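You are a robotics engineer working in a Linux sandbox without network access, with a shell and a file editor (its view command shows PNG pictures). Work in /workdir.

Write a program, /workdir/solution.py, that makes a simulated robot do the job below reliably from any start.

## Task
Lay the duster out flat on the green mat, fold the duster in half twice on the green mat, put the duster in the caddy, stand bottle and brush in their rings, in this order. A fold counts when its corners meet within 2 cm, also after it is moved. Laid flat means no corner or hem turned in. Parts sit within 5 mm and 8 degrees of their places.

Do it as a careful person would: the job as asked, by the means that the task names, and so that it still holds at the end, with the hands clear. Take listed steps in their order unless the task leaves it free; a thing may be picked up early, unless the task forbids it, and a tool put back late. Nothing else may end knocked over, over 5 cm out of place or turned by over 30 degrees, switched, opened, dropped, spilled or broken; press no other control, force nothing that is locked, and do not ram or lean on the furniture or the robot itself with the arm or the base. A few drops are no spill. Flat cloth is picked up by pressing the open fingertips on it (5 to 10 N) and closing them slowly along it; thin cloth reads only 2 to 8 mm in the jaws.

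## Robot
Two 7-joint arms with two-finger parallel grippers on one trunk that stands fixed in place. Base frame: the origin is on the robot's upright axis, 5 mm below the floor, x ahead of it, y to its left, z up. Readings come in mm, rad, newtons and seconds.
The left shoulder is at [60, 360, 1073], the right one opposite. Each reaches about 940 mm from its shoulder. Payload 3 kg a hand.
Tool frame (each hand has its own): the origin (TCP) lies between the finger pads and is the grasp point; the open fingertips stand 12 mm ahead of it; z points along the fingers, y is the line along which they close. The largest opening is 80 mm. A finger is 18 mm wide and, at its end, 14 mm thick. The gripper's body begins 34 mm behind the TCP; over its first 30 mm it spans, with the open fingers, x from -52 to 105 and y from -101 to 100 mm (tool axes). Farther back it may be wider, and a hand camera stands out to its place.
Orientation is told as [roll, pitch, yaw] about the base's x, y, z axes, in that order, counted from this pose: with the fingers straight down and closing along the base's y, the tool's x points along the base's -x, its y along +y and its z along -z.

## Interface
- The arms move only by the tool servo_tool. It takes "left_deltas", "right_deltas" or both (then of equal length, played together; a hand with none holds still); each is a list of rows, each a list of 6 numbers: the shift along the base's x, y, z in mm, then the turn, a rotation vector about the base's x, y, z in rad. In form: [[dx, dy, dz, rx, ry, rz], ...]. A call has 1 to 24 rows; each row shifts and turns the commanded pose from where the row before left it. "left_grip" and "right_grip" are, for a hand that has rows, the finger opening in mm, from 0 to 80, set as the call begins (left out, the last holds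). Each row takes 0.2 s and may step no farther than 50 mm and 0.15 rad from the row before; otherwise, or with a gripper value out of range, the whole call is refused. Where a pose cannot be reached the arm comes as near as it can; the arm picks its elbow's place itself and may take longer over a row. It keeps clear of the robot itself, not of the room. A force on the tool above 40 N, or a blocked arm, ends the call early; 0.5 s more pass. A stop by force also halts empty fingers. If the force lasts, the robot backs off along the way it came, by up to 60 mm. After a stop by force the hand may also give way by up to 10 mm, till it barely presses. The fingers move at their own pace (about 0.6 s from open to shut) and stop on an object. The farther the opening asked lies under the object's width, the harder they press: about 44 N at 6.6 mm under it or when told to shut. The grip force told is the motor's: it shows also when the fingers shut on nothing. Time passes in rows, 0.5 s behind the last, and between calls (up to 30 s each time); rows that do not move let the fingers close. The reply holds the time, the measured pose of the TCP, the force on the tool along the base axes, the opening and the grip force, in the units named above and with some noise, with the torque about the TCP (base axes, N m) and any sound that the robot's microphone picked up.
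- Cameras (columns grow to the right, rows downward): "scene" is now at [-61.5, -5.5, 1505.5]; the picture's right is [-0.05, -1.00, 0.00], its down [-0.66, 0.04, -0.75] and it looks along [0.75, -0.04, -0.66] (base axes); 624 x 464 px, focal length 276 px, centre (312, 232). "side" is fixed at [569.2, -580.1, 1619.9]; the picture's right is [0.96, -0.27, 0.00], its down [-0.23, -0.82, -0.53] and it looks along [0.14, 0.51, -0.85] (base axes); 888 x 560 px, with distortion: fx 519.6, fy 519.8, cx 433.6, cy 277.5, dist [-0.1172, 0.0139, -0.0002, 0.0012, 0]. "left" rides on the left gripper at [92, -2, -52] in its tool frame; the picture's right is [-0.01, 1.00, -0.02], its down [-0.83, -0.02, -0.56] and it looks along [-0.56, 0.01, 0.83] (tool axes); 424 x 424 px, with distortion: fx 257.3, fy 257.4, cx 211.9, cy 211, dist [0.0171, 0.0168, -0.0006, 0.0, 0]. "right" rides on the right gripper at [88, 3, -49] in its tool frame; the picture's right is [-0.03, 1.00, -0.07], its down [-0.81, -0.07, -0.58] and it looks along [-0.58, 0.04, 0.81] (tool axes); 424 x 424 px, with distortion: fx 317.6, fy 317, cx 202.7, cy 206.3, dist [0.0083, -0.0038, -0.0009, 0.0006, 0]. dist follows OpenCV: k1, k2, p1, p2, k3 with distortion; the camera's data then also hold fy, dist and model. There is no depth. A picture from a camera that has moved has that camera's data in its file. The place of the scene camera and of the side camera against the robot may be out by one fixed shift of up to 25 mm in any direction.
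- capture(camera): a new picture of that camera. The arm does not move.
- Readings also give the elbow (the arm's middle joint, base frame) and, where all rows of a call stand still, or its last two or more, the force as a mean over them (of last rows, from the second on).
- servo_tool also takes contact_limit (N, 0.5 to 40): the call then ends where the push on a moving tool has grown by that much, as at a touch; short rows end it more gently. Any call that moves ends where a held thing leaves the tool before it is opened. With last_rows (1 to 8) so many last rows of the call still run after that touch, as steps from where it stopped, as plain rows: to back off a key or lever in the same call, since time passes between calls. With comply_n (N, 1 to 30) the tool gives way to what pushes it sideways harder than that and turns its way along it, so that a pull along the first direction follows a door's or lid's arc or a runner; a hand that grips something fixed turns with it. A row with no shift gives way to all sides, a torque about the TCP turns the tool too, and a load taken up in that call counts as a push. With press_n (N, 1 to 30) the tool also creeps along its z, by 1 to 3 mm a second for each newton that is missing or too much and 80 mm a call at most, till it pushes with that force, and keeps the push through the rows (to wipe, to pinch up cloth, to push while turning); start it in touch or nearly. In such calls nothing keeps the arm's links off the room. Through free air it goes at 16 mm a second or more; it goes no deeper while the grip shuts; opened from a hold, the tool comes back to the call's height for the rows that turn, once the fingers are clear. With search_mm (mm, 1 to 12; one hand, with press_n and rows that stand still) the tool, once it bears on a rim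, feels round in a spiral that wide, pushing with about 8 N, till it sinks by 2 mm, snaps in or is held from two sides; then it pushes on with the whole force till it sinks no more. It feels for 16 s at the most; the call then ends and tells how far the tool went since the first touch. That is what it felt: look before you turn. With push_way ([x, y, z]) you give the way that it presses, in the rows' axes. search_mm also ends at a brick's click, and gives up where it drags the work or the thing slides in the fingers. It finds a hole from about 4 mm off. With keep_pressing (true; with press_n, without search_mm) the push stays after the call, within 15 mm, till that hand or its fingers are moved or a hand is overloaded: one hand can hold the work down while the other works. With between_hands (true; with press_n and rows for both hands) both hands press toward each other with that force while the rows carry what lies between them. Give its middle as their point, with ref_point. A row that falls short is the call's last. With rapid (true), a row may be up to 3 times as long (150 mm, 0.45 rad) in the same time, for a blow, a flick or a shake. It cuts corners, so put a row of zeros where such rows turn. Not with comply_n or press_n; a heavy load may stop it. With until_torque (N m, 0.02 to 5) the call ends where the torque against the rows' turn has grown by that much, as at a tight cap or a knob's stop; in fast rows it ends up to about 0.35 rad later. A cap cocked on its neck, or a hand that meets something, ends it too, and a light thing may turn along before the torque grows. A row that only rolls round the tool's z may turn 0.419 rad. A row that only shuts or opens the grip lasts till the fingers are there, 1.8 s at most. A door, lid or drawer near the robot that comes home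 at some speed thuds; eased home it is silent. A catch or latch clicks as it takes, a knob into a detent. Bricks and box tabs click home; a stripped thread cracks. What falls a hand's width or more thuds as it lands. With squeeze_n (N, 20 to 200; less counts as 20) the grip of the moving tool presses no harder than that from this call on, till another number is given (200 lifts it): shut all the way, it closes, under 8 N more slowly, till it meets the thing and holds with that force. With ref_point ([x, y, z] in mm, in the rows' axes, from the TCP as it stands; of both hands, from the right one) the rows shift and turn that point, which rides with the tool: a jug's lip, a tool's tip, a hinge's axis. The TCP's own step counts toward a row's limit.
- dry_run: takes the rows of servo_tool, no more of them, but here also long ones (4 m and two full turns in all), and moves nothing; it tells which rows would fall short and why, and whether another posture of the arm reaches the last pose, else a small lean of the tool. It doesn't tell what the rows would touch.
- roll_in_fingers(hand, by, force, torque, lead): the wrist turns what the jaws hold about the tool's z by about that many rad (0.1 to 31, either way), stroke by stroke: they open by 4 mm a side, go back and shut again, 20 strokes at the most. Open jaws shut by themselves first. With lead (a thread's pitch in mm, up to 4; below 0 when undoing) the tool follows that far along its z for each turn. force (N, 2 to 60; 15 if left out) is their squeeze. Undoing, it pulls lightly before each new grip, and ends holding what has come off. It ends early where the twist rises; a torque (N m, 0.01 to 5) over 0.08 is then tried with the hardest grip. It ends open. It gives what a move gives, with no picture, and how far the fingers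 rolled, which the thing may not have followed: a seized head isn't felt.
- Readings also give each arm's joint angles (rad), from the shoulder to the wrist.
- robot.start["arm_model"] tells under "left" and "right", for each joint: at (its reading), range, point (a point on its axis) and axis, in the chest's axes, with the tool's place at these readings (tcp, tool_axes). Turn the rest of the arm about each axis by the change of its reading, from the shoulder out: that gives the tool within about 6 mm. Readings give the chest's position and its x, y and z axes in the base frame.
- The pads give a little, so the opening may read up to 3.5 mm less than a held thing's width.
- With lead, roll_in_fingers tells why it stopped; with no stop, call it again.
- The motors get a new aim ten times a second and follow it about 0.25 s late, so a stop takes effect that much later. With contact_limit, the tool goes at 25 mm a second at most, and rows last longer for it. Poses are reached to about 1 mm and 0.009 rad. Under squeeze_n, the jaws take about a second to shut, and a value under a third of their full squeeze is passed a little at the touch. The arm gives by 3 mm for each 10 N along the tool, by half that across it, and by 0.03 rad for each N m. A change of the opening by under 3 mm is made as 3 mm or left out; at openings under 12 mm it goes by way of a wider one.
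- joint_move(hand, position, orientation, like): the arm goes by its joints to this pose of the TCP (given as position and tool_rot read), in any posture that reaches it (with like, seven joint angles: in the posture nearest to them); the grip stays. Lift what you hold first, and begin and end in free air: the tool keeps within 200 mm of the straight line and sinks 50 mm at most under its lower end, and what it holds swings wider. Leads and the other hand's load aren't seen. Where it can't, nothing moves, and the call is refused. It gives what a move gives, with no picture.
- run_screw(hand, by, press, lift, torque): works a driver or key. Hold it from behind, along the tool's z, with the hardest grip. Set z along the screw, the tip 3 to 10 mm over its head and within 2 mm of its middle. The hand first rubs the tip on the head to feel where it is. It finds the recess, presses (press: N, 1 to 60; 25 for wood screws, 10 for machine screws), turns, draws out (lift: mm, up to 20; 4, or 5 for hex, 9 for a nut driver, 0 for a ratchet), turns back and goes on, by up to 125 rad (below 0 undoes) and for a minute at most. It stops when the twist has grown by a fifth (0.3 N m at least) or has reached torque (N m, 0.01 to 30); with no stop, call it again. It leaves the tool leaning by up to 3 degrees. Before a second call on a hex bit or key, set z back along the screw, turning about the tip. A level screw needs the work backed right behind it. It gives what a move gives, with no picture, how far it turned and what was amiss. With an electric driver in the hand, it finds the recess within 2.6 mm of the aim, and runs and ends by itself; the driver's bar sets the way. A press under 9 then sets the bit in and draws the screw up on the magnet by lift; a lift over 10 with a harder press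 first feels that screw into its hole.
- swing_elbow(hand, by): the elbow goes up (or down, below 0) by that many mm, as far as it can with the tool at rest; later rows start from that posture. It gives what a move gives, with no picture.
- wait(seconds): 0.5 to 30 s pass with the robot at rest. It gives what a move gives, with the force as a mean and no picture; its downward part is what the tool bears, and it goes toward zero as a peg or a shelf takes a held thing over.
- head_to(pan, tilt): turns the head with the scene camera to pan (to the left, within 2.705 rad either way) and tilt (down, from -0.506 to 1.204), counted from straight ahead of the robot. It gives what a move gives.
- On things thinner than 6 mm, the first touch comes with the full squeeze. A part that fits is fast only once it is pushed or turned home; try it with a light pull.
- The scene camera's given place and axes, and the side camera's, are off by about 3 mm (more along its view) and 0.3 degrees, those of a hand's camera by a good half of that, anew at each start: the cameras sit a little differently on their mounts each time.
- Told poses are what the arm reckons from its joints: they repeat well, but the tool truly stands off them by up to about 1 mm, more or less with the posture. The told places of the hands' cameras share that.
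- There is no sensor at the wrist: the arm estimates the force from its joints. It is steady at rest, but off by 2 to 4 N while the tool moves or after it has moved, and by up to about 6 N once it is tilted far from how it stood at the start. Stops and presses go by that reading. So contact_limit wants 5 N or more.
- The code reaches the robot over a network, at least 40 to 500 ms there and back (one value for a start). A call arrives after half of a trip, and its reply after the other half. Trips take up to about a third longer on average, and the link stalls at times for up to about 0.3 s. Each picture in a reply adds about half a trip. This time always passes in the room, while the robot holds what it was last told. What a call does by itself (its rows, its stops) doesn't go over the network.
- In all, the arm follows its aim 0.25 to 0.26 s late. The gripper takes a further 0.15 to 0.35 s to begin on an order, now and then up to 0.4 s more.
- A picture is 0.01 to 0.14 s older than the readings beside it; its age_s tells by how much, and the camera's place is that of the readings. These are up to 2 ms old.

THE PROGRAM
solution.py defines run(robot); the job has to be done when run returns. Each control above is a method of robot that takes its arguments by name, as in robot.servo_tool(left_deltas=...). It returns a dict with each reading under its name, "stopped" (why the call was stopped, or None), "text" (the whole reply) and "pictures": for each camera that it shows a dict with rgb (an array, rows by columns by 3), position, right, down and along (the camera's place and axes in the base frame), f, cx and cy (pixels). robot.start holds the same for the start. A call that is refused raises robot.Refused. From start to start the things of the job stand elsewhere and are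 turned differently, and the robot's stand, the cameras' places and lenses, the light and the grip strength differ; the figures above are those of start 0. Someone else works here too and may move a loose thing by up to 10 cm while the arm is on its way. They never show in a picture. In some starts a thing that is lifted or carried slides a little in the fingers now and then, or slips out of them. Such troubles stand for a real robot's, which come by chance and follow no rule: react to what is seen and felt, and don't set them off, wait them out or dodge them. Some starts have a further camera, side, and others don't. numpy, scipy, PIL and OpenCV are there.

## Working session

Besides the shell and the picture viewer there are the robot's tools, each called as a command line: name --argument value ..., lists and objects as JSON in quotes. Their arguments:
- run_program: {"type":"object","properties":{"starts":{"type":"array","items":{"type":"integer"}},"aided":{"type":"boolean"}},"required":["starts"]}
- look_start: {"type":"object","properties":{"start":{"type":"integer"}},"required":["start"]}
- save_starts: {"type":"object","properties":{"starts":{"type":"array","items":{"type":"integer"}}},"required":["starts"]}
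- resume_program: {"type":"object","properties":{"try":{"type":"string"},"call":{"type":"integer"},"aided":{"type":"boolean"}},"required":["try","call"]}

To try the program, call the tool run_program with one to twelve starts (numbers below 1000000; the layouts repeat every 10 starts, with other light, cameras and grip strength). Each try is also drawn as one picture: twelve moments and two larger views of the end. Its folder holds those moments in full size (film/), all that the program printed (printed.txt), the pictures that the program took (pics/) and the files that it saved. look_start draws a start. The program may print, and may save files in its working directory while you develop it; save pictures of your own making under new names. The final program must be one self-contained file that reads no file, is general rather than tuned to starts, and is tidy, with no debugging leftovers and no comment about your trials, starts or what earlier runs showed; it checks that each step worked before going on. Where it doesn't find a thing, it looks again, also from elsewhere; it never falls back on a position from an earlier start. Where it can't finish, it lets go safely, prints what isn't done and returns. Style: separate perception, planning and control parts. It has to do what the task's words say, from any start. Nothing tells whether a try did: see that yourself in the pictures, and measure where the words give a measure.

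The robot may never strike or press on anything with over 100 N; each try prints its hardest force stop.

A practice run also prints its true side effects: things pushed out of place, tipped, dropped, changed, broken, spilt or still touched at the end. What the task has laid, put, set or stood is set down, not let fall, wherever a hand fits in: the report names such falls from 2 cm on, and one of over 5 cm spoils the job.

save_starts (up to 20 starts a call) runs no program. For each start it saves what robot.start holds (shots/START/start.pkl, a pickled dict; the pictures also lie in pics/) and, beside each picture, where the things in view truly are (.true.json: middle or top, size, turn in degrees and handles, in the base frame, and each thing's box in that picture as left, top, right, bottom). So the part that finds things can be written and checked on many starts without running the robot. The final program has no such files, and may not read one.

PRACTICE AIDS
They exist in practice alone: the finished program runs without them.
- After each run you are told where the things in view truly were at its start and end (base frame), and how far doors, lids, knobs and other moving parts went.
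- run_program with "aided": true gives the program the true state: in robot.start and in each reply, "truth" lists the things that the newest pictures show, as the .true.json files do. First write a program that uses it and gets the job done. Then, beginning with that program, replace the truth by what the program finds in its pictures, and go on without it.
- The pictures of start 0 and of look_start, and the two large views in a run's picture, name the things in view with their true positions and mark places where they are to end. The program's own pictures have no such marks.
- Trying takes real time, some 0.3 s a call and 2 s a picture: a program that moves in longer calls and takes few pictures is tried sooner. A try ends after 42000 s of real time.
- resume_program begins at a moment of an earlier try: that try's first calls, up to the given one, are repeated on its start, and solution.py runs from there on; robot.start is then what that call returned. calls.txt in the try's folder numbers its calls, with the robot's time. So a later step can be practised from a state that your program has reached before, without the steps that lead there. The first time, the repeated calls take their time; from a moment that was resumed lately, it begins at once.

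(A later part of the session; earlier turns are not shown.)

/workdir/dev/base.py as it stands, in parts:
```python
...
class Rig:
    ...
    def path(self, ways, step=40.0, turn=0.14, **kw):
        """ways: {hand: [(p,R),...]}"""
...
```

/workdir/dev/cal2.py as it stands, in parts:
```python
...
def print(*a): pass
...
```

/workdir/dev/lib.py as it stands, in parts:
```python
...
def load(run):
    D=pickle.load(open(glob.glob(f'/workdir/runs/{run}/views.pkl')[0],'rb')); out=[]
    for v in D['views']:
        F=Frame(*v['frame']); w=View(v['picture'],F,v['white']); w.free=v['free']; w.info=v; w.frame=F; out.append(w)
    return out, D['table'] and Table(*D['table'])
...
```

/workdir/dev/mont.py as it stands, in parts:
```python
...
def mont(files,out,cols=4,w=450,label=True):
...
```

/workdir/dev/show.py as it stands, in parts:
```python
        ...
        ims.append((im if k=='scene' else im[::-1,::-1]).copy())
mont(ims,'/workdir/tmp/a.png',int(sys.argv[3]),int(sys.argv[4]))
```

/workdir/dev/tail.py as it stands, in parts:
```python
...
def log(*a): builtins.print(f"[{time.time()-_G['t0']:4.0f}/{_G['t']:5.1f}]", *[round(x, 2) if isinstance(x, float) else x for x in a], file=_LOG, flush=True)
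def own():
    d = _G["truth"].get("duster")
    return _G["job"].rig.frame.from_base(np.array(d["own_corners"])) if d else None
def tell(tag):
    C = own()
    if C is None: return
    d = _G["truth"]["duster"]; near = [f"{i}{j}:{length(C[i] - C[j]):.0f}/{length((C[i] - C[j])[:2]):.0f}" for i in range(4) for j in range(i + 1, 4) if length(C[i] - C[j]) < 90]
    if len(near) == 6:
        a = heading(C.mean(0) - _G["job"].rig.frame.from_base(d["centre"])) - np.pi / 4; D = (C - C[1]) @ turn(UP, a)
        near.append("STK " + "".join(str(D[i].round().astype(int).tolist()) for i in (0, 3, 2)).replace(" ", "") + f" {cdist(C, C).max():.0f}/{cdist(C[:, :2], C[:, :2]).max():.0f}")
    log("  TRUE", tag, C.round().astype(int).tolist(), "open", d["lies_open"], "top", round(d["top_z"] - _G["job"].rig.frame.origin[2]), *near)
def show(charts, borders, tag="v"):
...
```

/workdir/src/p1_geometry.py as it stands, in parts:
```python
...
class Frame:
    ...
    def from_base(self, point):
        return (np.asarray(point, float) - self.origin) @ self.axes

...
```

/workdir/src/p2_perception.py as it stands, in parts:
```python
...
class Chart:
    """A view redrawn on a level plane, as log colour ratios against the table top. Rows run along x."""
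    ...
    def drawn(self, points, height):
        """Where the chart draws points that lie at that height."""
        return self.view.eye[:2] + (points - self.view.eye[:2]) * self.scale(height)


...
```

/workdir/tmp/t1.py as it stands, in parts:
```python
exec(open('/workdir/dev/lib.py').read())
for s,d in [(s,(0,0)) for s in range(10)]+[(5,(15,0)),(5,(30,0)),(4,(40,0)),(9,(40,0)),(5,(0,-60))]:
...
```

```bash
cd /workdir && cat > tmp/t2.py <<'E'
exec(open('/workdir/dev/lib.py').read()); sys.path.insert(0,'/workdir/dev'); from mont import mont
ims=[]
for s in (52,50,45,53,51):
    V,table=load(f'035_start{s}')
    own=lambda v:v.frame.from_base(np.array(v.info['truth']['duster']['own_corners']))
    k=[i for i,v in enumerate(V) if 0.45<v.info['truth']['duster']['lies_open']<0.56 and v.info['t']>120 and own(v)[:,2].max()<30][0]
    row=[]
    for v,idx,h in ((V[k-3],0,0),(V[k],0,8),(V[k-3],3,0),(V[k],3,8)):
        C=own(v); ch=Chart(v,C[idx,:2]+(0,30 if idx==0 else -30),70.,h,0.5); im=np.uint8((ch.rgb/v.white*200).clip(0,255))[::-1,::-1,::-1].copy()
        for i,q in enumerate(C):
            r,c=np.array(im.shape[:2])-1-np.int32((ch.drawn(q[:2],q[2])-ch.corner)/ch.cell); cv2.circle(im,(int(c),int(r)),3,(255,0,0),1); cv2.putText(im,f"{i} z{q[2]:.0f}",(int(c)+5,int(r)),0,0.5,(255,0,0))
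        row.append(im)
    ims+=[row[0],V[k-2].picture['rgb'][...,::-1],row[1],row[2],V[k-1].picture['rgb'][...,::-1],row[3]]
mont(ims,'/workdir/tmp/a.png',6,270)
E
python tmp/t2.py
```

```text
(no output)
```

View /workdir/tmp/a.png

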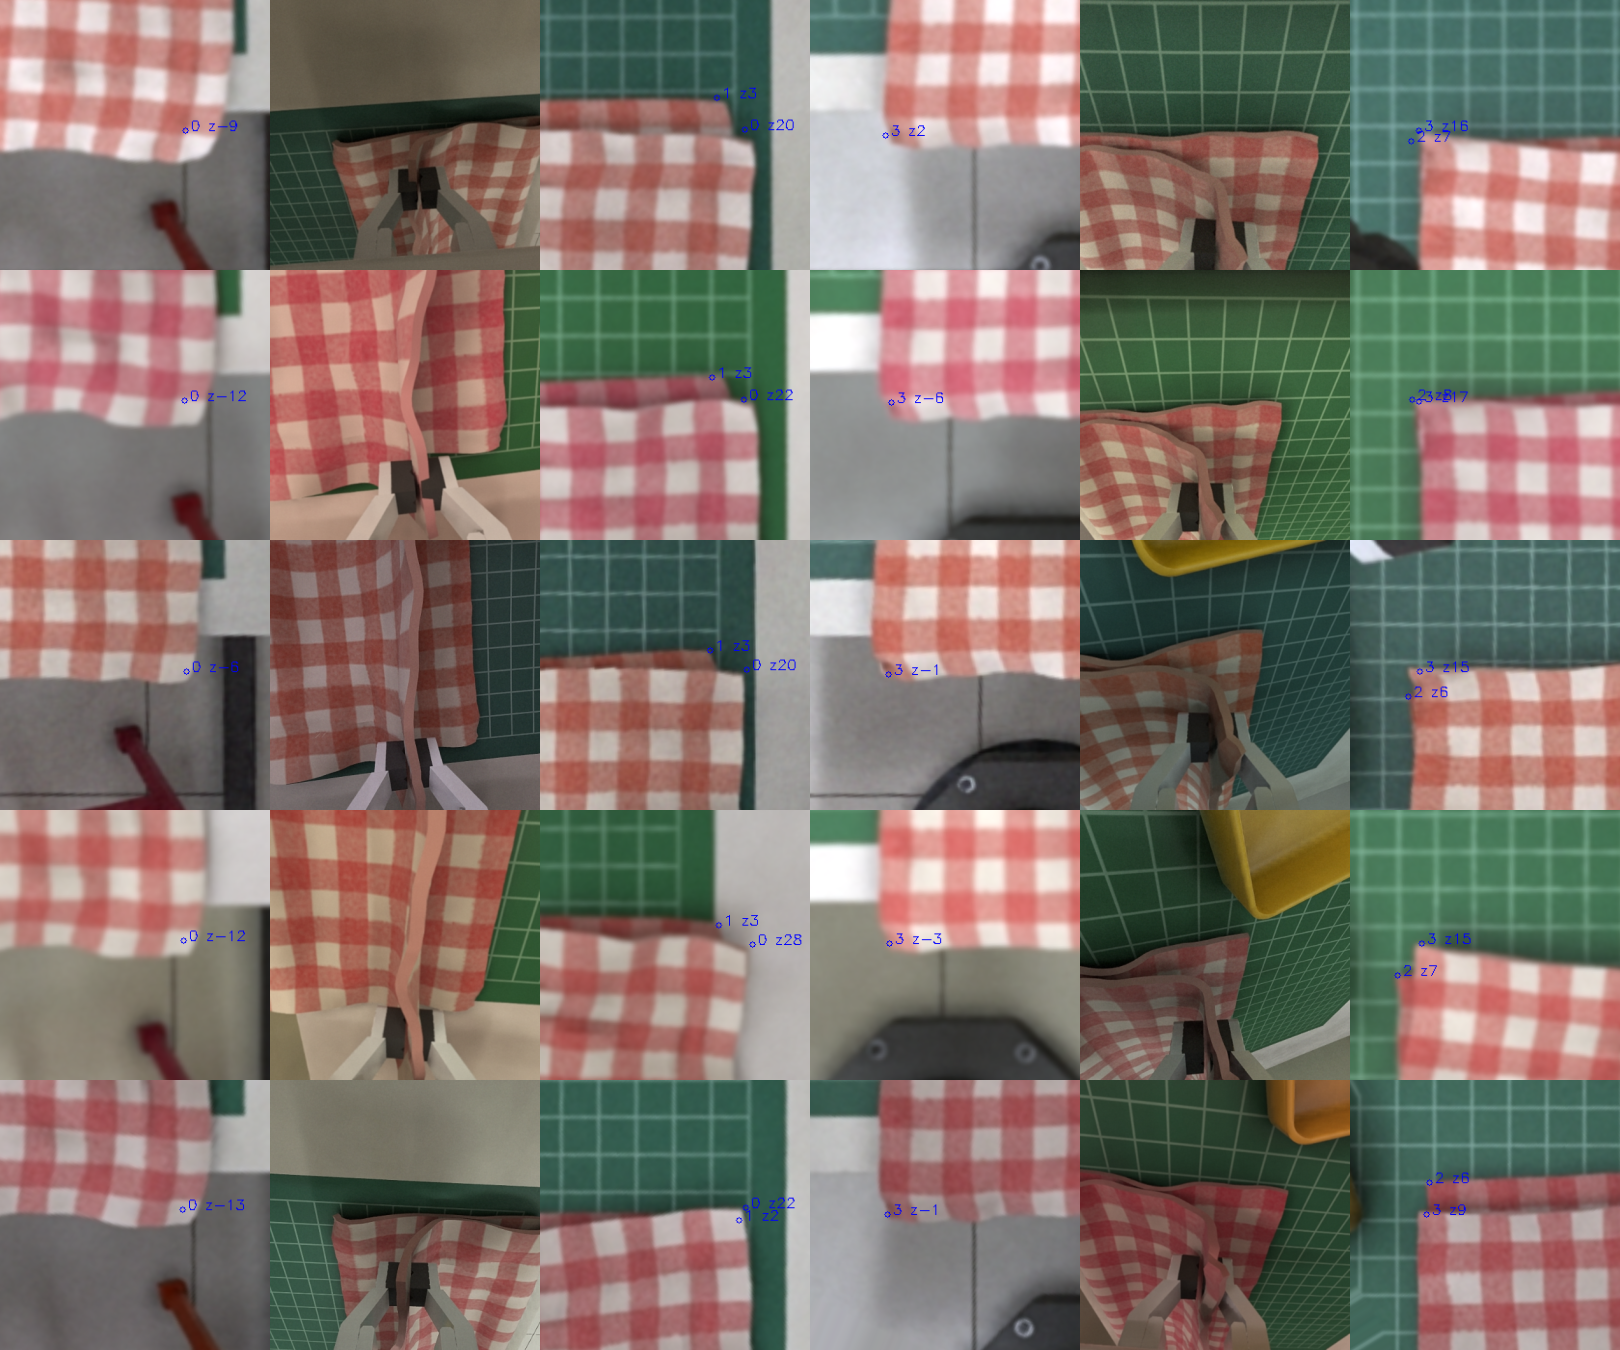

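```bash
cd /workdir && cat > tmp/t3.py <<'E'
import sys,glob,re,numpy as np
def nums(s): return [float(x) for x in re.findall(r'-?\d+\.?\d*',s)]
T=lambda l: np.array(eval(re.search(r'(\[\[.*?\]\])',l)[1])); R=[]
for r in sys.argv[1:]:
  for d in sorted(glob.glob(f'/workdir/runs/{r}_*')):
    L=[re.sub(r'^\[.*?\] *','',l) for l in open(d+'/log.txt')]
    i=[k for k,l in enumerate(L) if l.startswith('hems')][0]; j=[k for k,l in enumerate(L) if l.startswith('release')][0]
    C0=T([l for l in L[:i] if l.startswith('TRUE')][-1]); h=nums(L[i]); sc=nums([l for l in L[i:] if l.startswith('scooped')][0]); Cs=T([l for l in L[i:] if l.startswith('TRUE')][0])
    rel=nums(L[j].split(']] ')[1]); Cr,Cf=[T(l) for l in L[j:] if l.startswith('TRUE')][:2]; ex=[nums(l)[0] for l in L[i:j] if l.startswith('corner')]
    o=[]
    for k,(n,f,hx) in enumerate(((0,1,h[2]),(3,2,h[0]))):
        x=sc[1+7*k]; row=[x-hx,x-C0[n,0],C0[n,2],x-C0[f,0]+312,Cr[f,0]-ex[k],Cr[n,2]-rel[3+4*k],Cf[n,0]-rel[1+4*k]]
        o.append(f"tcp{x:.0f} "+"hem %.0f cor %.0f z %.0f unroll %.0f truemiss %.0f l %.0f t %.0f"%tuple(row))
        if row[-1]<45: R.append(row)
    print(d.split('start')[-1],' | '.join(o))
R=np.array(R)
for cols in ([0],[1],[3],[4],[1,2],[1,4],[3,4],[0,3,4]):
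    A=np.c_[R[:,cols],np.ones(len(R))]; y=R[:,-1]; c=np.linalg.lstsq(A,y,rcond=None)[0]; print(cols,c.round(2),y.std().round(1),'->',(y-A@c).std().round(1))
E
python tmp/t3.py 035
```

```text
45 tcp-198 hem 33 cor 31 z -6 unroll 32 truemiss -2 l 10 t 20 | tcp-198 hem 32 cor 31 z -1 unroll 33 truemiss -15 l 17 t 23
48 tcp-204 hem 34 cor 33 z -11 unroll 34 truemiss -6 l 17 t 28 | tcp-204 hem 35 cor 28 z -4 unroll 28 truemiss 8 l 6 t 21
50 tcp-208 hem 34 cor 24 z -12 unroll 32 truemiss 6 l 6 t 19 | tcp-205 hem 35 cor 28 z -6 unroll 30 truemiss -4 l 15 t 27
51 tcp-202 hem 35 cor 30 z -13 unroll 38 truemiss -3 l 11 t 18 | tcp-199 hem 34 cor 32 z -1 unroll 31 truemiss -9 l 15 t 53
52 tcp-206 hem 34 cor 21 z -9 unroll 30 truemiss 1 l -2 t 8 | tcp-198 hem 34 cor 30 z 2 unroll 29 truemiss -4 l 14 t 29
53 tcp-200 hem 35 cor 30 z -12 unroll 35 truemiss -22 l 12 t 23 | tcp-199 hem 35 cor 33 z -3 unroll 31 truemiss -16 l 23 t 55
54 tcp-200 hem 34 cor 27 z -23 unroll 41 truemiss -20 l 14 t 32 | tcp-201 hem 33 cor 31 z -4 unroll 28 truemiss 12 l 16 t 26
56 tcp-202 hem 34 cor 30 z -7 unroll 28 truemiss 1 l 14 t 24 | tcp-200 hem 32 cor 29 z -3 unroll 28 truemiss -1 l 15 t 30
57 tcp-201 hem 35 cor 29 z -10 unroll 32 truemiss -3 l 12 t 25 | tcp-201 hem 32 cor 26 z -19 unroll 35 truemiss 2 l 8 t 23
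59 tcp-202 hem 34 cor 27 z -19 unroll 38 truemiss -14 l 14 t 28 | tcp-200 hem 35 cor 29 z -5 unroll 31 truemiss -2 l 14 t 25
[0] [-0.43 38.31] 5.3 -> 5.3
[1] [ 0.99 -4.51] 5.3 -> 4.6
[3] [ 0.18 18.06] 5.3 -> 5.3
[4] [-0.2  23.04] 5.3 -> 5.0
[1, 2] [  1.18  -0.22 -11.93] 5.3 -> 4.4
[1, 4] [ 0.92 -0.16 -3.15] 5.3 -> 4.4
[3, 4] [-0.23 -0.26 30.39] 5.3 -> 5.0
[0, 3, 4] [-0.5  -0.23 -0.26 47.17] 5.3 -> 5.0
```

```bash
cd /workdir && wc -l src/* && cat src/p1_geometry.py src/p3_planning.py
```

```text
  148 src/p1_geometry.py
  357 src/p2_perception.py
  411 src/p3_planning.py
  112 src/p4_control.py
  317 src/p5_job.py
 1345 total
"""Spread a duster on the mat, fold it twice, stow it in the caddy and stand bottle and brush in their rings.

Lengths are in mm and angles in rad. Once the table has been surveyed, everything is reckoned in the work
frame: origin in the middle of the mat, x away from the table's near edge, y to the left, z up.
"""
from collections import namedtuple
from contextlib import suppress
from itertools import product

import cv2
import numpy as np
from scipy.ndimage import map_coordinates
from scipy.optimize import least_squares
from scipy.spatial.distance import cdist
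from scipy.spatial.transform import Rotation

HANDS = ("left", "right")
SIDE = {"left": 1.0, "right": -1.0}
AHEAD, LEFT, UP = np.eye(3)
FINGERS_DOWN = np.diag([-1.0, 1.0, -1.0])
FINGERTIP = 12.0
WIDE_OPEN = 80.0

USUAL_TABLE_HEIGHT = 750.0
DUSTER_SIDE = 319.0
LAYER = 4.0
CADDY_HALF = np.array([144.5, 105.0])
CADDY_TAPER = 2.5
CADDY_RIM = 35.0
CADDY_FLOOR = 4.0
BAY_OFFSET = 40.0
RING_HEIGHT = 40.0
RING_OFFSET = np.array([103.0, 50.0])

Pose = namedtuple("Pose", "point axes")
Place = namedtuple("Place", "centre yaw")
Ring = namedtuple("Ring", "centre radius")
Caddy = namedtuple("Caddy", "centre yaw bay rings")
Table = namedtuple("Table", "edge mat_half")
Box = namedtuple("Box", "centre yaw half rounding top")
Tip = namedtuple("Tip", "point inward angle")
Plan = namedtuple("Plan", "hand poses postures score")
Pair = namedtuple("Pair", "plans score")
# outline: (height, radius) along the part that has the given colour; the grip is at grip_height.
Part = namedtuple("Part", "name colour outline height radius grip_height grip_width rolls")

BOTTLE = Part("bottle", "blue", ((120, 12.3), (142, 13.5)), 142.0, 24.5, 132.0, 27.0, (0.0,))
BRUSH = Part("brush", "wood", ((30, 21), (46, 21), (54, 11), (68, 11), (78, 16.5), (89, 16), (95, 9)),
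             96.0, 21.0, 82.0, 33.0, (0.0, -0.3, 0.3))
PARTS = (BOTTLE, BRUSH)


class Setback(Exception):
    """A step did not go as planned."""


# ----------------------------------------------------------------------------------------------------------------
# Geometry
# ----------------------------------------------------------------------------------------------------------------

def length(vector):
    return np.linalg.norm(vector, axis=-1)


def distance(points, others):
    return cdist(points, others).min()


def unit(vector):
    return np.asarray(vector, float) / max(length(vector), 1e-9)


def at(point, height=0.0):
    return np.array([point[0], point[1], height], float)


def heading(vector):
    return np.arctan2(vector[1], vector[0])


def towards(angle):
    return np.array([np.cos(angle), np.sin(angle)])


def wrap(angle, period=2 * np.pi):
    return (angle + period / 2) % period - period / 2


def spin(points, angle):
    """Turns points of the plane about its origin."""
    return np.asarray(points, float) @ np.array([towards(angle), towards(angle + np.pi / 2)])


def turn(axis, angle):
    return Rotation.from_rotvec(angle * unit(axis)).as_matrix()


def upright(yaw):
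    """Fingers down and closing across the heading yaw, with the camera behind them."""
    return turn(UP, yaw) @ FINGERS_DOWN


def level_jaws(yaw, dip, skew, flip):
    """Jaws around a sheet that leaves them along the heading yaw, sloping down by dip.

    The fingers point skew to the left of that in the sheet's plane; flip (1 or -1) puts the camera left or right.
    """
    return turn(UP, yaw) @ turn(LEFT, dip) @ turn(UP, skew) @ np.c_[flip * LEFT, flip * UP, AHEAD]


def shifted(pose, shift):
    return Pose(pose.point + shift, pose.axes)


def raised(pose, height):
    return shifted(pose, height * UP)


def box_points(xs, ys, zs):
    return np.array(np.meshgrid(xs, ys, zs), float).reshape(3, -1).T


def fit_line(points):
    """A point on the line through the points, and its direction."""
    dx, dy, x, y = cv2.fitLine(np.float32(points), cv2.DIST_HUBER, 0, 0.01, 0.01).ravel()
    return np.array([x, y], float), np.array([dx, dy], float)


def crossing(first, second):
    along = np.linalg.lstsq(np.c_[first[1], -second[1]], second[0] - first[0], rcond=None)[0][0]
    return first[0] + along * first[1]


def off_line(points, line):
    return (points - line[0]) @ spin(line[1], np.pi / 2)


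class Frame:
    """A frame that is shifted against the robot's base and turned about the vertical."""

    def __init__(self, origin, yaw):
        self.origin, self.yaw, self.axes = np.asarray(origin, float), yaw, turn(UP, yaw)

    def from_base(self, point):
        return (np.asarray(point, float) - self.origin) @ self.axes

    def to_base(self, point):
        return self.origin + self.axes @ point
# ----------------------------------------------------------------------------------------------------------------
# Planning
# ----------------------------------------------------------------------------------------------------------------

TIP_INSET = 13.0
TUG_REACH = 900.0
SPLAY = 0.2
SCOOP_DIP = 0.72
SCOOP_LIP = 17.4
SCOOP_HEIGHT = 38.0
SCOOP_POSES = 4
PART_LIFT = 65.0
PART_OPENING = 64.0
PART_STANDOFF = 2.0
RING_SIGHT = 75.0
COMPASS = np.arange(16) * np.pi / 8
SKEWS = np.linspace(-0.8, 0.8, 9)

# Paths as (x, z) or (x, z, dip of the jaws), x counted from the table's edge, the far hem or the bay's middle.
FIRST_ARC = ((-292, 52, 0.85), (-258, 98, 1.1), (-195, 132, 1.3), (-130, 118, 1.5), (-64, 58, 1.55), (-28, 28, 1.9))
SECOND_ARC = ((-280, 55, 0.85), (-246, 100, 1.2), (-190, 130, 1.5), (-130, 122, 1.6), (-78, 80, 1.7), (-34, 42, 1.9))
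HOIST = ((15, 90, 0.72), (65, 165, 0.8), (110, 215, 0.97), (110, 255, 0.97))
LAY = ((72, 255, 0.97), (72, 200, 0.97), (30, 182, 0.9), (-12, 152, 0.9), (-48, 112, 0.9), (-72, 60, 0.9))

# How cloth of one, two and four layers is taken: it overhangs the table, the jaws come in at the height under and
# bite that far past the hem, read at least thickness when shut, follow the path and open to release.
Ply = namedtuple("Ply", "height overhang under bite thickness path release")
SHEET = Ply(LAYER, 26.0, -4.0, 17.0, 1.0, FIRST_ARC, 30.0)
STRIP = Ply(2 * LAYER, 40.0, 2.0, 26.0, 4.0, SECOND_ARC, 40.0)
STACK = Ply(4 * LAYER, 42.0, 10.0, 26.0, 7.0, LAY, 44.0)

PALM = np.vstack([
    box_points([-22, 0, 22], np.linspace(-101, 101, 11), [-36]),
    box_points([-32, 32], np.linspace(-101, 101, 5), [-70, -95]),
    box_points([-52], [-30, 0, 30], [-50, -90]),
    box_points([75, 106], [-18, 18], [-34, -68]),
    [at(radius * towards(angle), height) for angle in np.arange(12) * np.pi / 6
     for height, radius in ((-110, 46), (-160, 50), (-210, 56), (-280, 56))],
])


def finger_shapes(opening):
    """A cloud of points around each finger, in the tool's frame."""
    pad = opening / 2
    finger = np.vstack([box_points([-12, 12], [pad - 2, pad + 18], [-12, 14]),
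                        box_points([-12, 12], [pad + 5, pad + 50], [-45])])
    return [finger, finger * (1, -1, 1)]


def held_at(pose, shape):
    return pose.point + shape @ pose.axes.T


def backed_off(pose):
    """The pose from which the hand's camera looks at what the fingers are to take."""
    return shifted(pose, pose.axes @ (-10.0, 0.0, -90.0))


def gap(points, box):
    beside = length((np.abs(spin(points[:, :2] - box.centre, -box.yaw)) - box.half).clip(0)) - box.rounding
    return np.maximum(beside, points[:, 2] - box.top).min()


def between(start, goal):
    """Centres on the way from one place to the other, and how far each is turned from the first."""
    count = 4 + int(abs(goal.yaw - start.yaw) / 0.5)
    return np.linspace(start.centre, goal.centre, count), np.linspace(0, goal.yaw - start.yaw, count)


def drawn_along(corners, index, goals):
    """Where the four corners come to lie when one is drawn to each of the goals, as the cloth does not stretch."""
    moved = np.tile(np.roll(corners, -index, axis=0), (len(goals), 1, 1))
    for share in np.linspace(0.25, 1, 4):
        moved[:, 0] = corners[index] + share * (goals - corners[index])
        for lead, follower in ((0, 1), (0, 3), (0, 2), (1, 2), (3, 2)):
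            span = moved[:, follower] - moved[:, lead]
            taut = DUSTER_SIDE * (1.0 if (follower - lead) % 2 else np.sqrt(2))
            moved[:, follower] -= span * (1 - taut / np.maximum(length(span), taut))[:, None]
    return np.roll(moved, index, axis=1)


def disorder(corners, targets):
    """How far sets of four corners are from their targets, and from spanning the whole square."""
    spans, wanted = (length(points[..., None, :] - points[..., None, :, :]) for points in (corners, targets))
    return ((corners - targets) ** 2).sum(axis=(-1, -2)) + ((wanted - spans).clip(0) ** 2).sum(axis=(-1, -2))


def best_plan(lay_out, choices, good_enough=np.inf):
    """The best of the plans that lay_out makes for the choices, or the first that is good enough."""
    plans = []
    for choice in choices:
        with suppress(Setback):
            plans.append(lay_out(choice))
            if plans[-1].score >= good_enough:
                break
    if not plans:
        raise Setback("no hand has a clear way")
    return max(plans, key=lambda plan: plan.score)


class Arm:
    """Kinematics of one arm, for many postures at once. The elbow stays up and the wrist unflipped."""

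    SEEDS = np.array([[0.0, 0.4, 0.0, 1.8, twist, 1.1, roll] for twist in (0.0, -1.6, 1.6) for roll in (-2.4, 0.8)])

    def __init__(self, model, chest, frame):
        self.reference = np.array(model["at"], float)
        self.low, self.high = np.array(model["range"], float).T
        self.low[[2, 3, 5]], self.high[2] = (-1.2, 0.5, 0.0), 1.2
        self.pivots = frame.from_base(np.add(model["point"], chest))
        self.hinges = np.array([unit(axis) for axis in model["axis"]]) @ frame.axes
        self.tool = Pose(frame.from_base(np.add(model["tcp"], chest)),
                         frame.axes.T @ Rotation.from_matrix(np.transpose(model["tool_axes"])).as_matrix())
        self.shoulder, elbow, wrist = self.pivots[[1, 3, 5]]
        self.span = length(elbow - self.shoulder) + length(wrist - elbow)
        self.wrist = (self.tool.point - wrist) @ self.tool.axes

    def bearing(self, point):
        return heading(point[:2] - self.shoulder[:2])

    def leaned(self, point, wanted):
        """The wanted axes for the tool at that point, leaning outward no more than the reach demands."""
        for lean in np.arange(0.0, 1.2, 0.04):
            axes = turn(at(towards(self.bearing(point) - np.pi / 2)), lean) @ wanted
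            reach = (point - self.shoulder) @ axes
            if np.hypot(length(reach[:2]) - length(self.wrist[:2]), reach[2] - self.wrist[2]) < self.span - 16:
                break
        return axes

    def forward(self, angles):
        """The tool's poses, and the joints' places and axes."""
        axes, shift = np.tile(np.eye(3), (len(angles), 1, 1)), np.zeros((len(angles), 3))
        pivots, hinges = [], []
        for pivot, hinge, change in zip(self.pivots, self.hinges, (angles - self.reference).T):
            pivots.append(axes @ pivot + shift)
            hinges.append(axes @ hinge)
            axes = axes @ Rotation.from_rotvec(change[:, None] * hinge).as_matrix()
            shift = pivots[-1] - axes @ pivot
        return Pose(axes @ self.tool.point + shift, axes @ self.tool.axes), np.stack(pivots, 1), np.stack(hinges, 1)

    def solve(self, goal, angles, rounds):
        """Postures for the goal poses, and how far they keep from the joints' limits (below 0: out of reach)."""
        for step in range(rounds):
            tool, pivots, hinges = self.forward(angles)
            twist = Rotation.from_matrix(goal.axes @ tool.axes.transpose(0, 2, 1)).as_rotvec()
            error = np.hstack([(goal.point - tool.point) / 300, twist])
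            effect = np.concatenate([np.cross(hinges, tool.point[:, None] - pivots) / 300, hinges], axis=2)
            ease = (self.low + 0.5 - angles).clip(0) - (angles - self.high + 0.5).clip(0)
            ease[:, 2] -= 0.3 * angles[:, 2]
            ease *= 0.4 * (step < rounds - 4)
            rest = (error - np.einsum("njk,nj->nk", effect, ease))[..., None]
            damped = effect.transpose(0, 2, 1) @ effect + 0.002 * np.eye(6)
            change = ease + (effect @ np.linalg.solve(damped, rest))[..., 0]
            change /= np.maximum(1, 2 * np.abs(change).max(axis=1, keepdims=True))
            angles = (angles + change).clip(self.low, self.high)
        return angles, np.minimum(angles - self.low, self.high - angles).min(axis=1) - 20 * length(error)

    def trace(self, paths):
        """For each of the equally long paths: the least margin along it, and its postures."""
        count = len(self.SEEDS)
        angles, postures, margin = np.tile(self.SEEDS, (len(paths), 1)), [], np.inf
        for poses in zip(*paths):
            goal = Pose(*(np.repeat(part, count, axis=0) for part in zip(*poses)))
            angles, spare = self.solve(goal, angles, 9 if postures else 20)
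            postures.append(angles)
            margin = np.minimum(margin, spare)
        best = margin.reshape(-1, count).argmax(axis=1) + count * np.arange(len(paths))
        return margin[best], np.stack(postures, axis=1)[best]

    def limbs(self, postures):
        """Points along the forearm and the wrist, for each posture."""
        pivots = self.forward(postures)[1]
        return np.concatenate([np.linspace(pivots[:, 3], pivots[:, 5], 8, axis=1), pivots[:, 6:]], axis=1)


class Planner:
    """Lays out the hands' paths within the arms' reach and clear of the table and the things on it."""

    def __init__(self, arms, edge):
        self.arms, self.edge, self.things = arms, edge, {}
        self.table = Box(np.array([edge + 2000, 0]), 0.0, 2000.0, 0.0, 0.0)

    def note_caddy(self, caddy):
        """The caddy is three walls and a block that holds the rings."""
        far, side = CADDY_HALF - 8
        pieces = (((-far, 0), (0, side)), ((0, side), (far, 0)), ((0, -side), (far, 0)), ((far - 36, 0), (36, side)))
        self.things["caddy"] = [Box(caddy.centre + spin(offset, caddy.yaw), caddy.yaw, half, 9.0, CADDY_RIM + 1)
                                for offset, half in pieces]

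    def note_part(self, part, centre):
        self.things[part.name] = [Box(centre, 0.0, 0.0, part.radius, part.height - 24),
                                  Box(centre, 0.0, 0.0, part.grip_width / 2, part.height + CADDY_FLOOR)]

    def clearance(self, pose, opening):
        palm = held_at(pose, PALM)
        hand = np.vstack([palm] + [held_at(pose, finger) for finger in finger_shapes(opening)])
        return min([gap(palm, self.table)] + [gap(hand, box) for thing in self.things.values() for box in thing])

    def rank(self, hand, options, opening):
        """Plans for those of the (cost, poses) options that are in reach and clear, the best first."""
        margins, postures = self.arms[hand].trace([poses for _, poses in options])
        plans = []
        for (cost, poses), margin, angles in zip(options, margins, postures):
            room = min(self.clearance(pose, opening) for pose in poses) if margin > 0.02 else 0
            if room > 1:
                plans.append(Plan(hand, poses, angles, 2 * min(margin, 0.35) + min(room, 15) / 20 - cost))
        if not plans:
            log("no plan", hand, margins.max())  #D
            raise Setback(f"the {hand} hand has no clear way")
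        return sorted(plans, key=lambda plan: -plan.score)

    def choose(self, hand, options, opening=WIDE_OPEN):
        return self.rank(hand, options, opening)[0]

    def choose_pair(self, options, opening):
        """The best plans for both hands at once that keep the palms and the forearms apart."""
        ranked = [[(plan, [held_at(pose, PALM) for pose in plan.poses], self.arms[hand].limbs(plan.postures))
                   for plan in self.rank(hand, options[hand], opening)[:16]] for hand in HANDS]
        pairs = []
        for (left, left_palms, left_limbs), (right, right_palms, right_limbs) in product(*ranked):
            room = min(min(map(distance, left_palms, right_palms)) - 50,
                       min(map(distance, left_limbs, right_limbs)) - 190,
                       min(map(distance, left_limbs, right_palms)) - 130,
                       min(map(distance, left_palms, right_limbs)) - 130)
            if room > 0:
                score = 0.7 * min(left.score, right.score) + 0.3 * max(left.score, right.score)
                pairs.append(Pair([right, left], score - max(0, 40 - room) / 100))
        if not pairs:
            raise Setback("the hands would be in each other's way")
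        return max(pairs, key=lambda pair: pair.score)

    def transit(self, hand, angles, goal, posture):
        """Poses that lead from the present angles to the goal and its posture, over whatever stands between."""
        shares = np.linspace(0, 1, 3 + int(np.abs(posture - angles).max() / 0.35))
        tool = self.arms[hand].forward(angles + shares[:, None] * (posture - angles))[0]
        tool.point[:, 2] = np.maximum(tool.point[:, 2], np.interp(shares, [0, 1], tool.point[[0, -1], 2]))
        poses = []
        for pose in map(Pose, tool.point[1:-1], tool.axes[1:-1]):
            while self.clearance(pose, WIDE_OPEN) < 45 or pose.point[2] < 100:
                pose = raised(pose, 10)
            poses.append(pose)
        return poses + [goal]

    def lookout(self, hand, camera, target, half, slant=(0.0, 0.0)):
        """A pose whose camera takes in half around the target, beside the fingers.

        The slant is the wanted sideways shift of the camera for each mm of its height.
        """
        mount, focal = camera
        bearing = self.arms[hand].bearing(target)
        aim = mount.axes @ unit([0, -35, focal])
        options = []
        for back in np.arange(0.0, 1.0, 0.12):
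            away = unit(at(np.asarray(slant) - back * towards(bearing), 1.0))
            for swing in (0.0, -0.4, 0.4, -0.8, 0.8, -1.4, 1.4, -2.0, 2.0):
                axes = upright(bearing + swing)
                axes = turn(np.cross(away, axes @ aim), np.arccos(-away @ axes @ aim)) @ axes
                eye = target + away * half * focal / 175
                options.append((back + 0.05 * abs(swing), [Pose(eye - axes @ mount.point, axes)]))
        return self.choose(hand, options)

    def watch(self, hand, camera, target, busy):
        """A lookout from the hand's own side that keeps clear of the other hand's plan."""
        aware = self.with_things(hands=[Box(pose.point[:2], 0.0, 110.0, 25.0, 450.0) for pose in busy.poses])
        return best_plan(lambda slant: aware.lookout(hand, camera, at(target), 200, (0.0, SIDE[hand] * slant)),
                         (0.8, 1.1, 1.5), 1.0)

    def with_things(self, **changes):
        planner = Planner(self.arms, self.edge)
        planner.things = {**self.things, **changes}
        return planner

    def rest(self, hand):
        """A pose out of the other hand's way and out of the head camera's sight."""
        arm, other = self.arms[hand], self.arms["left" if hand == "right" else "right"]
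        outward = heading(arm.shoulder - other.shoulder) - SIDE[hand] * 1.45
        return self.choose(hand, [(0, [Pose(arm.shoulder + at(340 * towards(outward), 20), upright(outward))])])

    def touching(self, hand, point, yaw, splay):
        """The pose whose shut fingertips rest on the cloth at that spot, the wrist leaning to the left by splay."""
        axes = self.arms[hand].leaned(at(point, LAYER + FINGERTIP), turn(AHEAD, -splay) @ upright(yaw))
        return Pose(at(point, LAYER + np.abs(axes[2, :2]) @ (9, 14)) - FINGERTIP * axes[:, 2], axes)

    def strokes(self, hand, spots, turns, yaws, splay=0.0):
        """Options that go over the first spot, then to each spot, turned that far from one of the (cost, yaw)."""
        options = []
        for cost, yaw in yaws:
            poses = [self.touching(hand, spot, yaw + angle, splay) for spot, angle in zip(spots, turns)]
            twist = abs(wrap(yaw + np.mean(turns) - self.arms[hand].bearing(spots[0])))
            lean = max(1 + pose.axes[2, 2] for pose in poses)
            options.append((cost + 0.05 * twist + lean, [raised(poses[0], 80)] + poses))
        return options

    def stroke_pair(self, spots, turns):
        """Both hands stroke along their spots with shut fingers, the wrists leaning apart."""
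        yaws = [(0.0, yaw) for yaw in COMPASS]
        return self.choose_pair({hand: self.strokes(hand, spots[hand], turns, yaws, SIDE[hand] * SPLAY)
                                 for hand in HANDS}, 0.0)

    def tug(self, tip, goal, inward, insets):
        """Shut fingers press on the cloth that far within the tip, and draw the tip to the goal, facing that way."""
        yaws = [(0.25 * np.sin(yaw) ** 2, heading(tip.inward) + yaw) for yaw in COMPASS]
        turns = np.linspace(0, wrap(heading(inward) - heading(tip.inward)), 6)

        def lay_out(choice):
            short, inset, hand = choice
            spots = np.linspace(tip.point + inset * tip.inward, goal + inset * inward - (short, 0), 6)
            spots[:, 0] = spots[:, 0].clip(self.edge + 12)
            plan = self.choose(hand, self.strokes(hand, spots, turns, yaws), 0.0)
            return plan._replace(score=plan.score - (1.2 * short + 0.7 * (inset - TIP_INSET)) / 100)

        return best_plan(lay_out, product((0, 15, 30, 45, 60, 80, 100, 130), insets, HANDS[::-1]), 0.0)

    def next_tug(self, corners, targets):
        """The tug at one corner that does most to bring all four to their targets."""
        shifts = box_points(*[np.arange(-120.0, 121.0, 6.0)] * 2, [0])[:, :2]
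        choices = []
        for index, target in enumerate(targets):
            goals = target + shifts
            away = np.min([length(goals - arm.shoulder[:2]) for arm in self.arms.values()], axis=0)
            goals = goals[(goals[:, 0] > self.edge + 4) & (goals[:, 1] < targets[:, 1].max() + 15) & (away < TUG_REACH)]
            if len(goals):
                remains = disorder(drawn_along(corners, index, goals), targets)
                choices.append((remains.min(), index, goals[remains.argmin()]))
        for _, index, goal in sorted(choices):
            tip = Tip(corners[index], unit(corners[index - 2] - corners[index]), np.pi / 2)
            with suppress(Setback):
                plan = self.tug(tip, goal, unit(targets[index - 2] - targets[index]), (20, 34, 48, 62))
                if length(plan.poses[-1].point - plan.poses[1].point) > 6:
                    return plan
        raise Setback("no corner of the duster can be drawn any farther")

    def shift_pack(self, start, goal):
        """One wide open hand presses on the middle of the folded cloth and takes it to the goal."""
        centres, turns = between(start, goal)
        yaws = [(0.0, start.yaw), (0.0, start.yaw + np.pi)]
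        return best_plan(lambda hand: self.choose(hand, self.strokes(hand, centres, turns, yaws)), HANDS[::-1], 0.9)

    def haul(self, corners, goals):
        """Both hands draw the single layer by its two near corners."""
        return self.stroke_pair({hand: np.linspace(corner, goal, 4) + (48, -32 * SIDE[hand])
                                 for hand, corner, goal in zip(HANDS, corners, goals)}, np.zeros(4))

    def scoop(self, hem, ply, axes):
        """Down before the table's edge, in under that spot of the overhanging hem, and up to the grip."""
        x = min(hem[0] + ply.bite, self.edge - 7) + SCOOP_LIP
        return [Pose(np.array([x + back, hem[1], z]), axes)
                for back, z in ((-65, 110), (-60, ply.under), (0, ply.under), (0, SCOOP_HEIGHT))]

    def folds(self, hem, far_hem, ply):
        """Options that scoop up a spot of the hem and take it over to that spot of the far hem."""
        options = []
        for lift, steepest, skew, flip in product((0, 9, 18), (1.9, 1.7, 1.5, 1.3), SKEWS, (1, -1)):
            arc = [*ply.path[:-1], np.add(ply.path[-1], (-0.5 * lift, lift, 0))]
            poses = self.scoop(hem, ply, level_jaws(0.0, SCOOP_DIP, skew, flip)) + [
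                Pose(at(far_hem + (x, 0), z), level_jaws(0.0, min(dip, steepest), skew, flip)) for x, z, dip in arc]
            options.append((0.8 * skew ** 2 - 0.8 * steepest + 0.03 * lift, poses))
        return options

    def fold_sheet(self, hems, far):
        """Both hands take their spots of the hem over to the far hem, which they first draw to x = far or nearer."""
        def lay_out(x):
            options = {hand: self.folds(hem, np.array([x, hem[1]]), SHEET) for hand, hem in hems.items()}
            plans, score = self.choose_pair(options, SHEET.release)
            return Pair(plans, score - 0.04 * (far - x))

        return best_plan(lay_out, far - np.array([0, 10, 25, 40]), 2.3)

    def stow(self, hand, hem, bay):
        """Scoops the stack up by its loose corners, carries it hanging and lays it along a diagonal of the bay."""
        options = []
        for skew, flip, yaw in product(SKEWS, (1, -1), (bay.yaw - np.pi / 4, bay.yaw + np.pi / 4)):
            poses = self.scoop(hem, STACK, level_jaws(0.0, SCOOP_DIP, skew, flip))
            poses += [Pose(np.array([self.edge + x, hem[1], z]), level_jaws(0.0, dip, skew, flip))
                      for x, z, dip in HOIST]
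            poses += [Pose(at(bay.centre + x * towards(yaw), z), level_jaws(yaw, dip, skew, flip))
                      for x, z, dip in STACK.path]
            options.append((0.8 * skew ** 2, poses))
        return self.choose(hand, options, STACK.release)

    def seats(self, hand, part, ring):
        """Plans that hold the part before the ring for a look, take it into the ring and leave it there."""
        options = []
        for lean, swing, roll in product(np.arange(0.35, 1.3, 0.15), np.arange(-10, 11) * 0.15, part.rolls):
            yaw = self.arms[hand].bearing(ring) + swing
            axes = turn(UP, yaw) @ turn(LEFT, -lean) @ upright(np.pi + roll)
            seat = Pose(at(ring, part.grip_height + CADDY_FLOOR) - PART_STANDOFF * axes[:, 2], axes)
            over = raised(seat, PART_LIFT - CADDY_FLOOR)
            options.append((0.5 * abs(lean - 0.5) + 0.2 * abs(swing) + abs(roll),
                            [shifted(over, -RING_SIGHT * at(towards(yaw))), over, seat, backed_off(seat)]))
        return self.rank(hand, options, PART_OPENING)

    def stand(self, hand, part, spot, ring):
        """A look at the part, its grip and its lift, the way over whatever stands between, and then a seat."""
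        others = [box for thing in self.things.values() for box in thing]
        options = []
        for seat, swing in product(self.seats(hand, part, ring)[:12], np.arange(-3, 4) * 0.4):
            before = seat.poses[0]
            change = wrap(self.arms[hand].bearing(spot) + swing - heading(before.axes[:, 2]))
            axes = turn(UP, change) @ before.axes
            grip = Pose(at(spot, part.grip_height) - PART_STANDOFF * axes[:, 2], axes)
            track = np.linspace(at(spot), at(before.point), 16)
            extra = max([0] + [box.top + 20 - PART_LIFT for box in others if gap(track, box) < part.radius + 12])
            lifted, arrived = raised(grip, PART_LIFT + extra), raised(before, extra)
            midway = Pose((lifted.point + arrived.point) / 2, turn(UP, change / 2) @ before.axes)
            options.append((0.2 * abs(swing) + extra / 100 - seat.score,
                            [backed_off(grip), grip, lifted, midway, arrived, *seat.poses]))
        return self.choose(hand, options, PART_OPENING)

    def stand_either(self, part, spot, ring):
        return best_plan(lambda hand: self.with_things(**{part.name: []}).stand(hand, part, spot, ring), HANDS, 2.4)
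```

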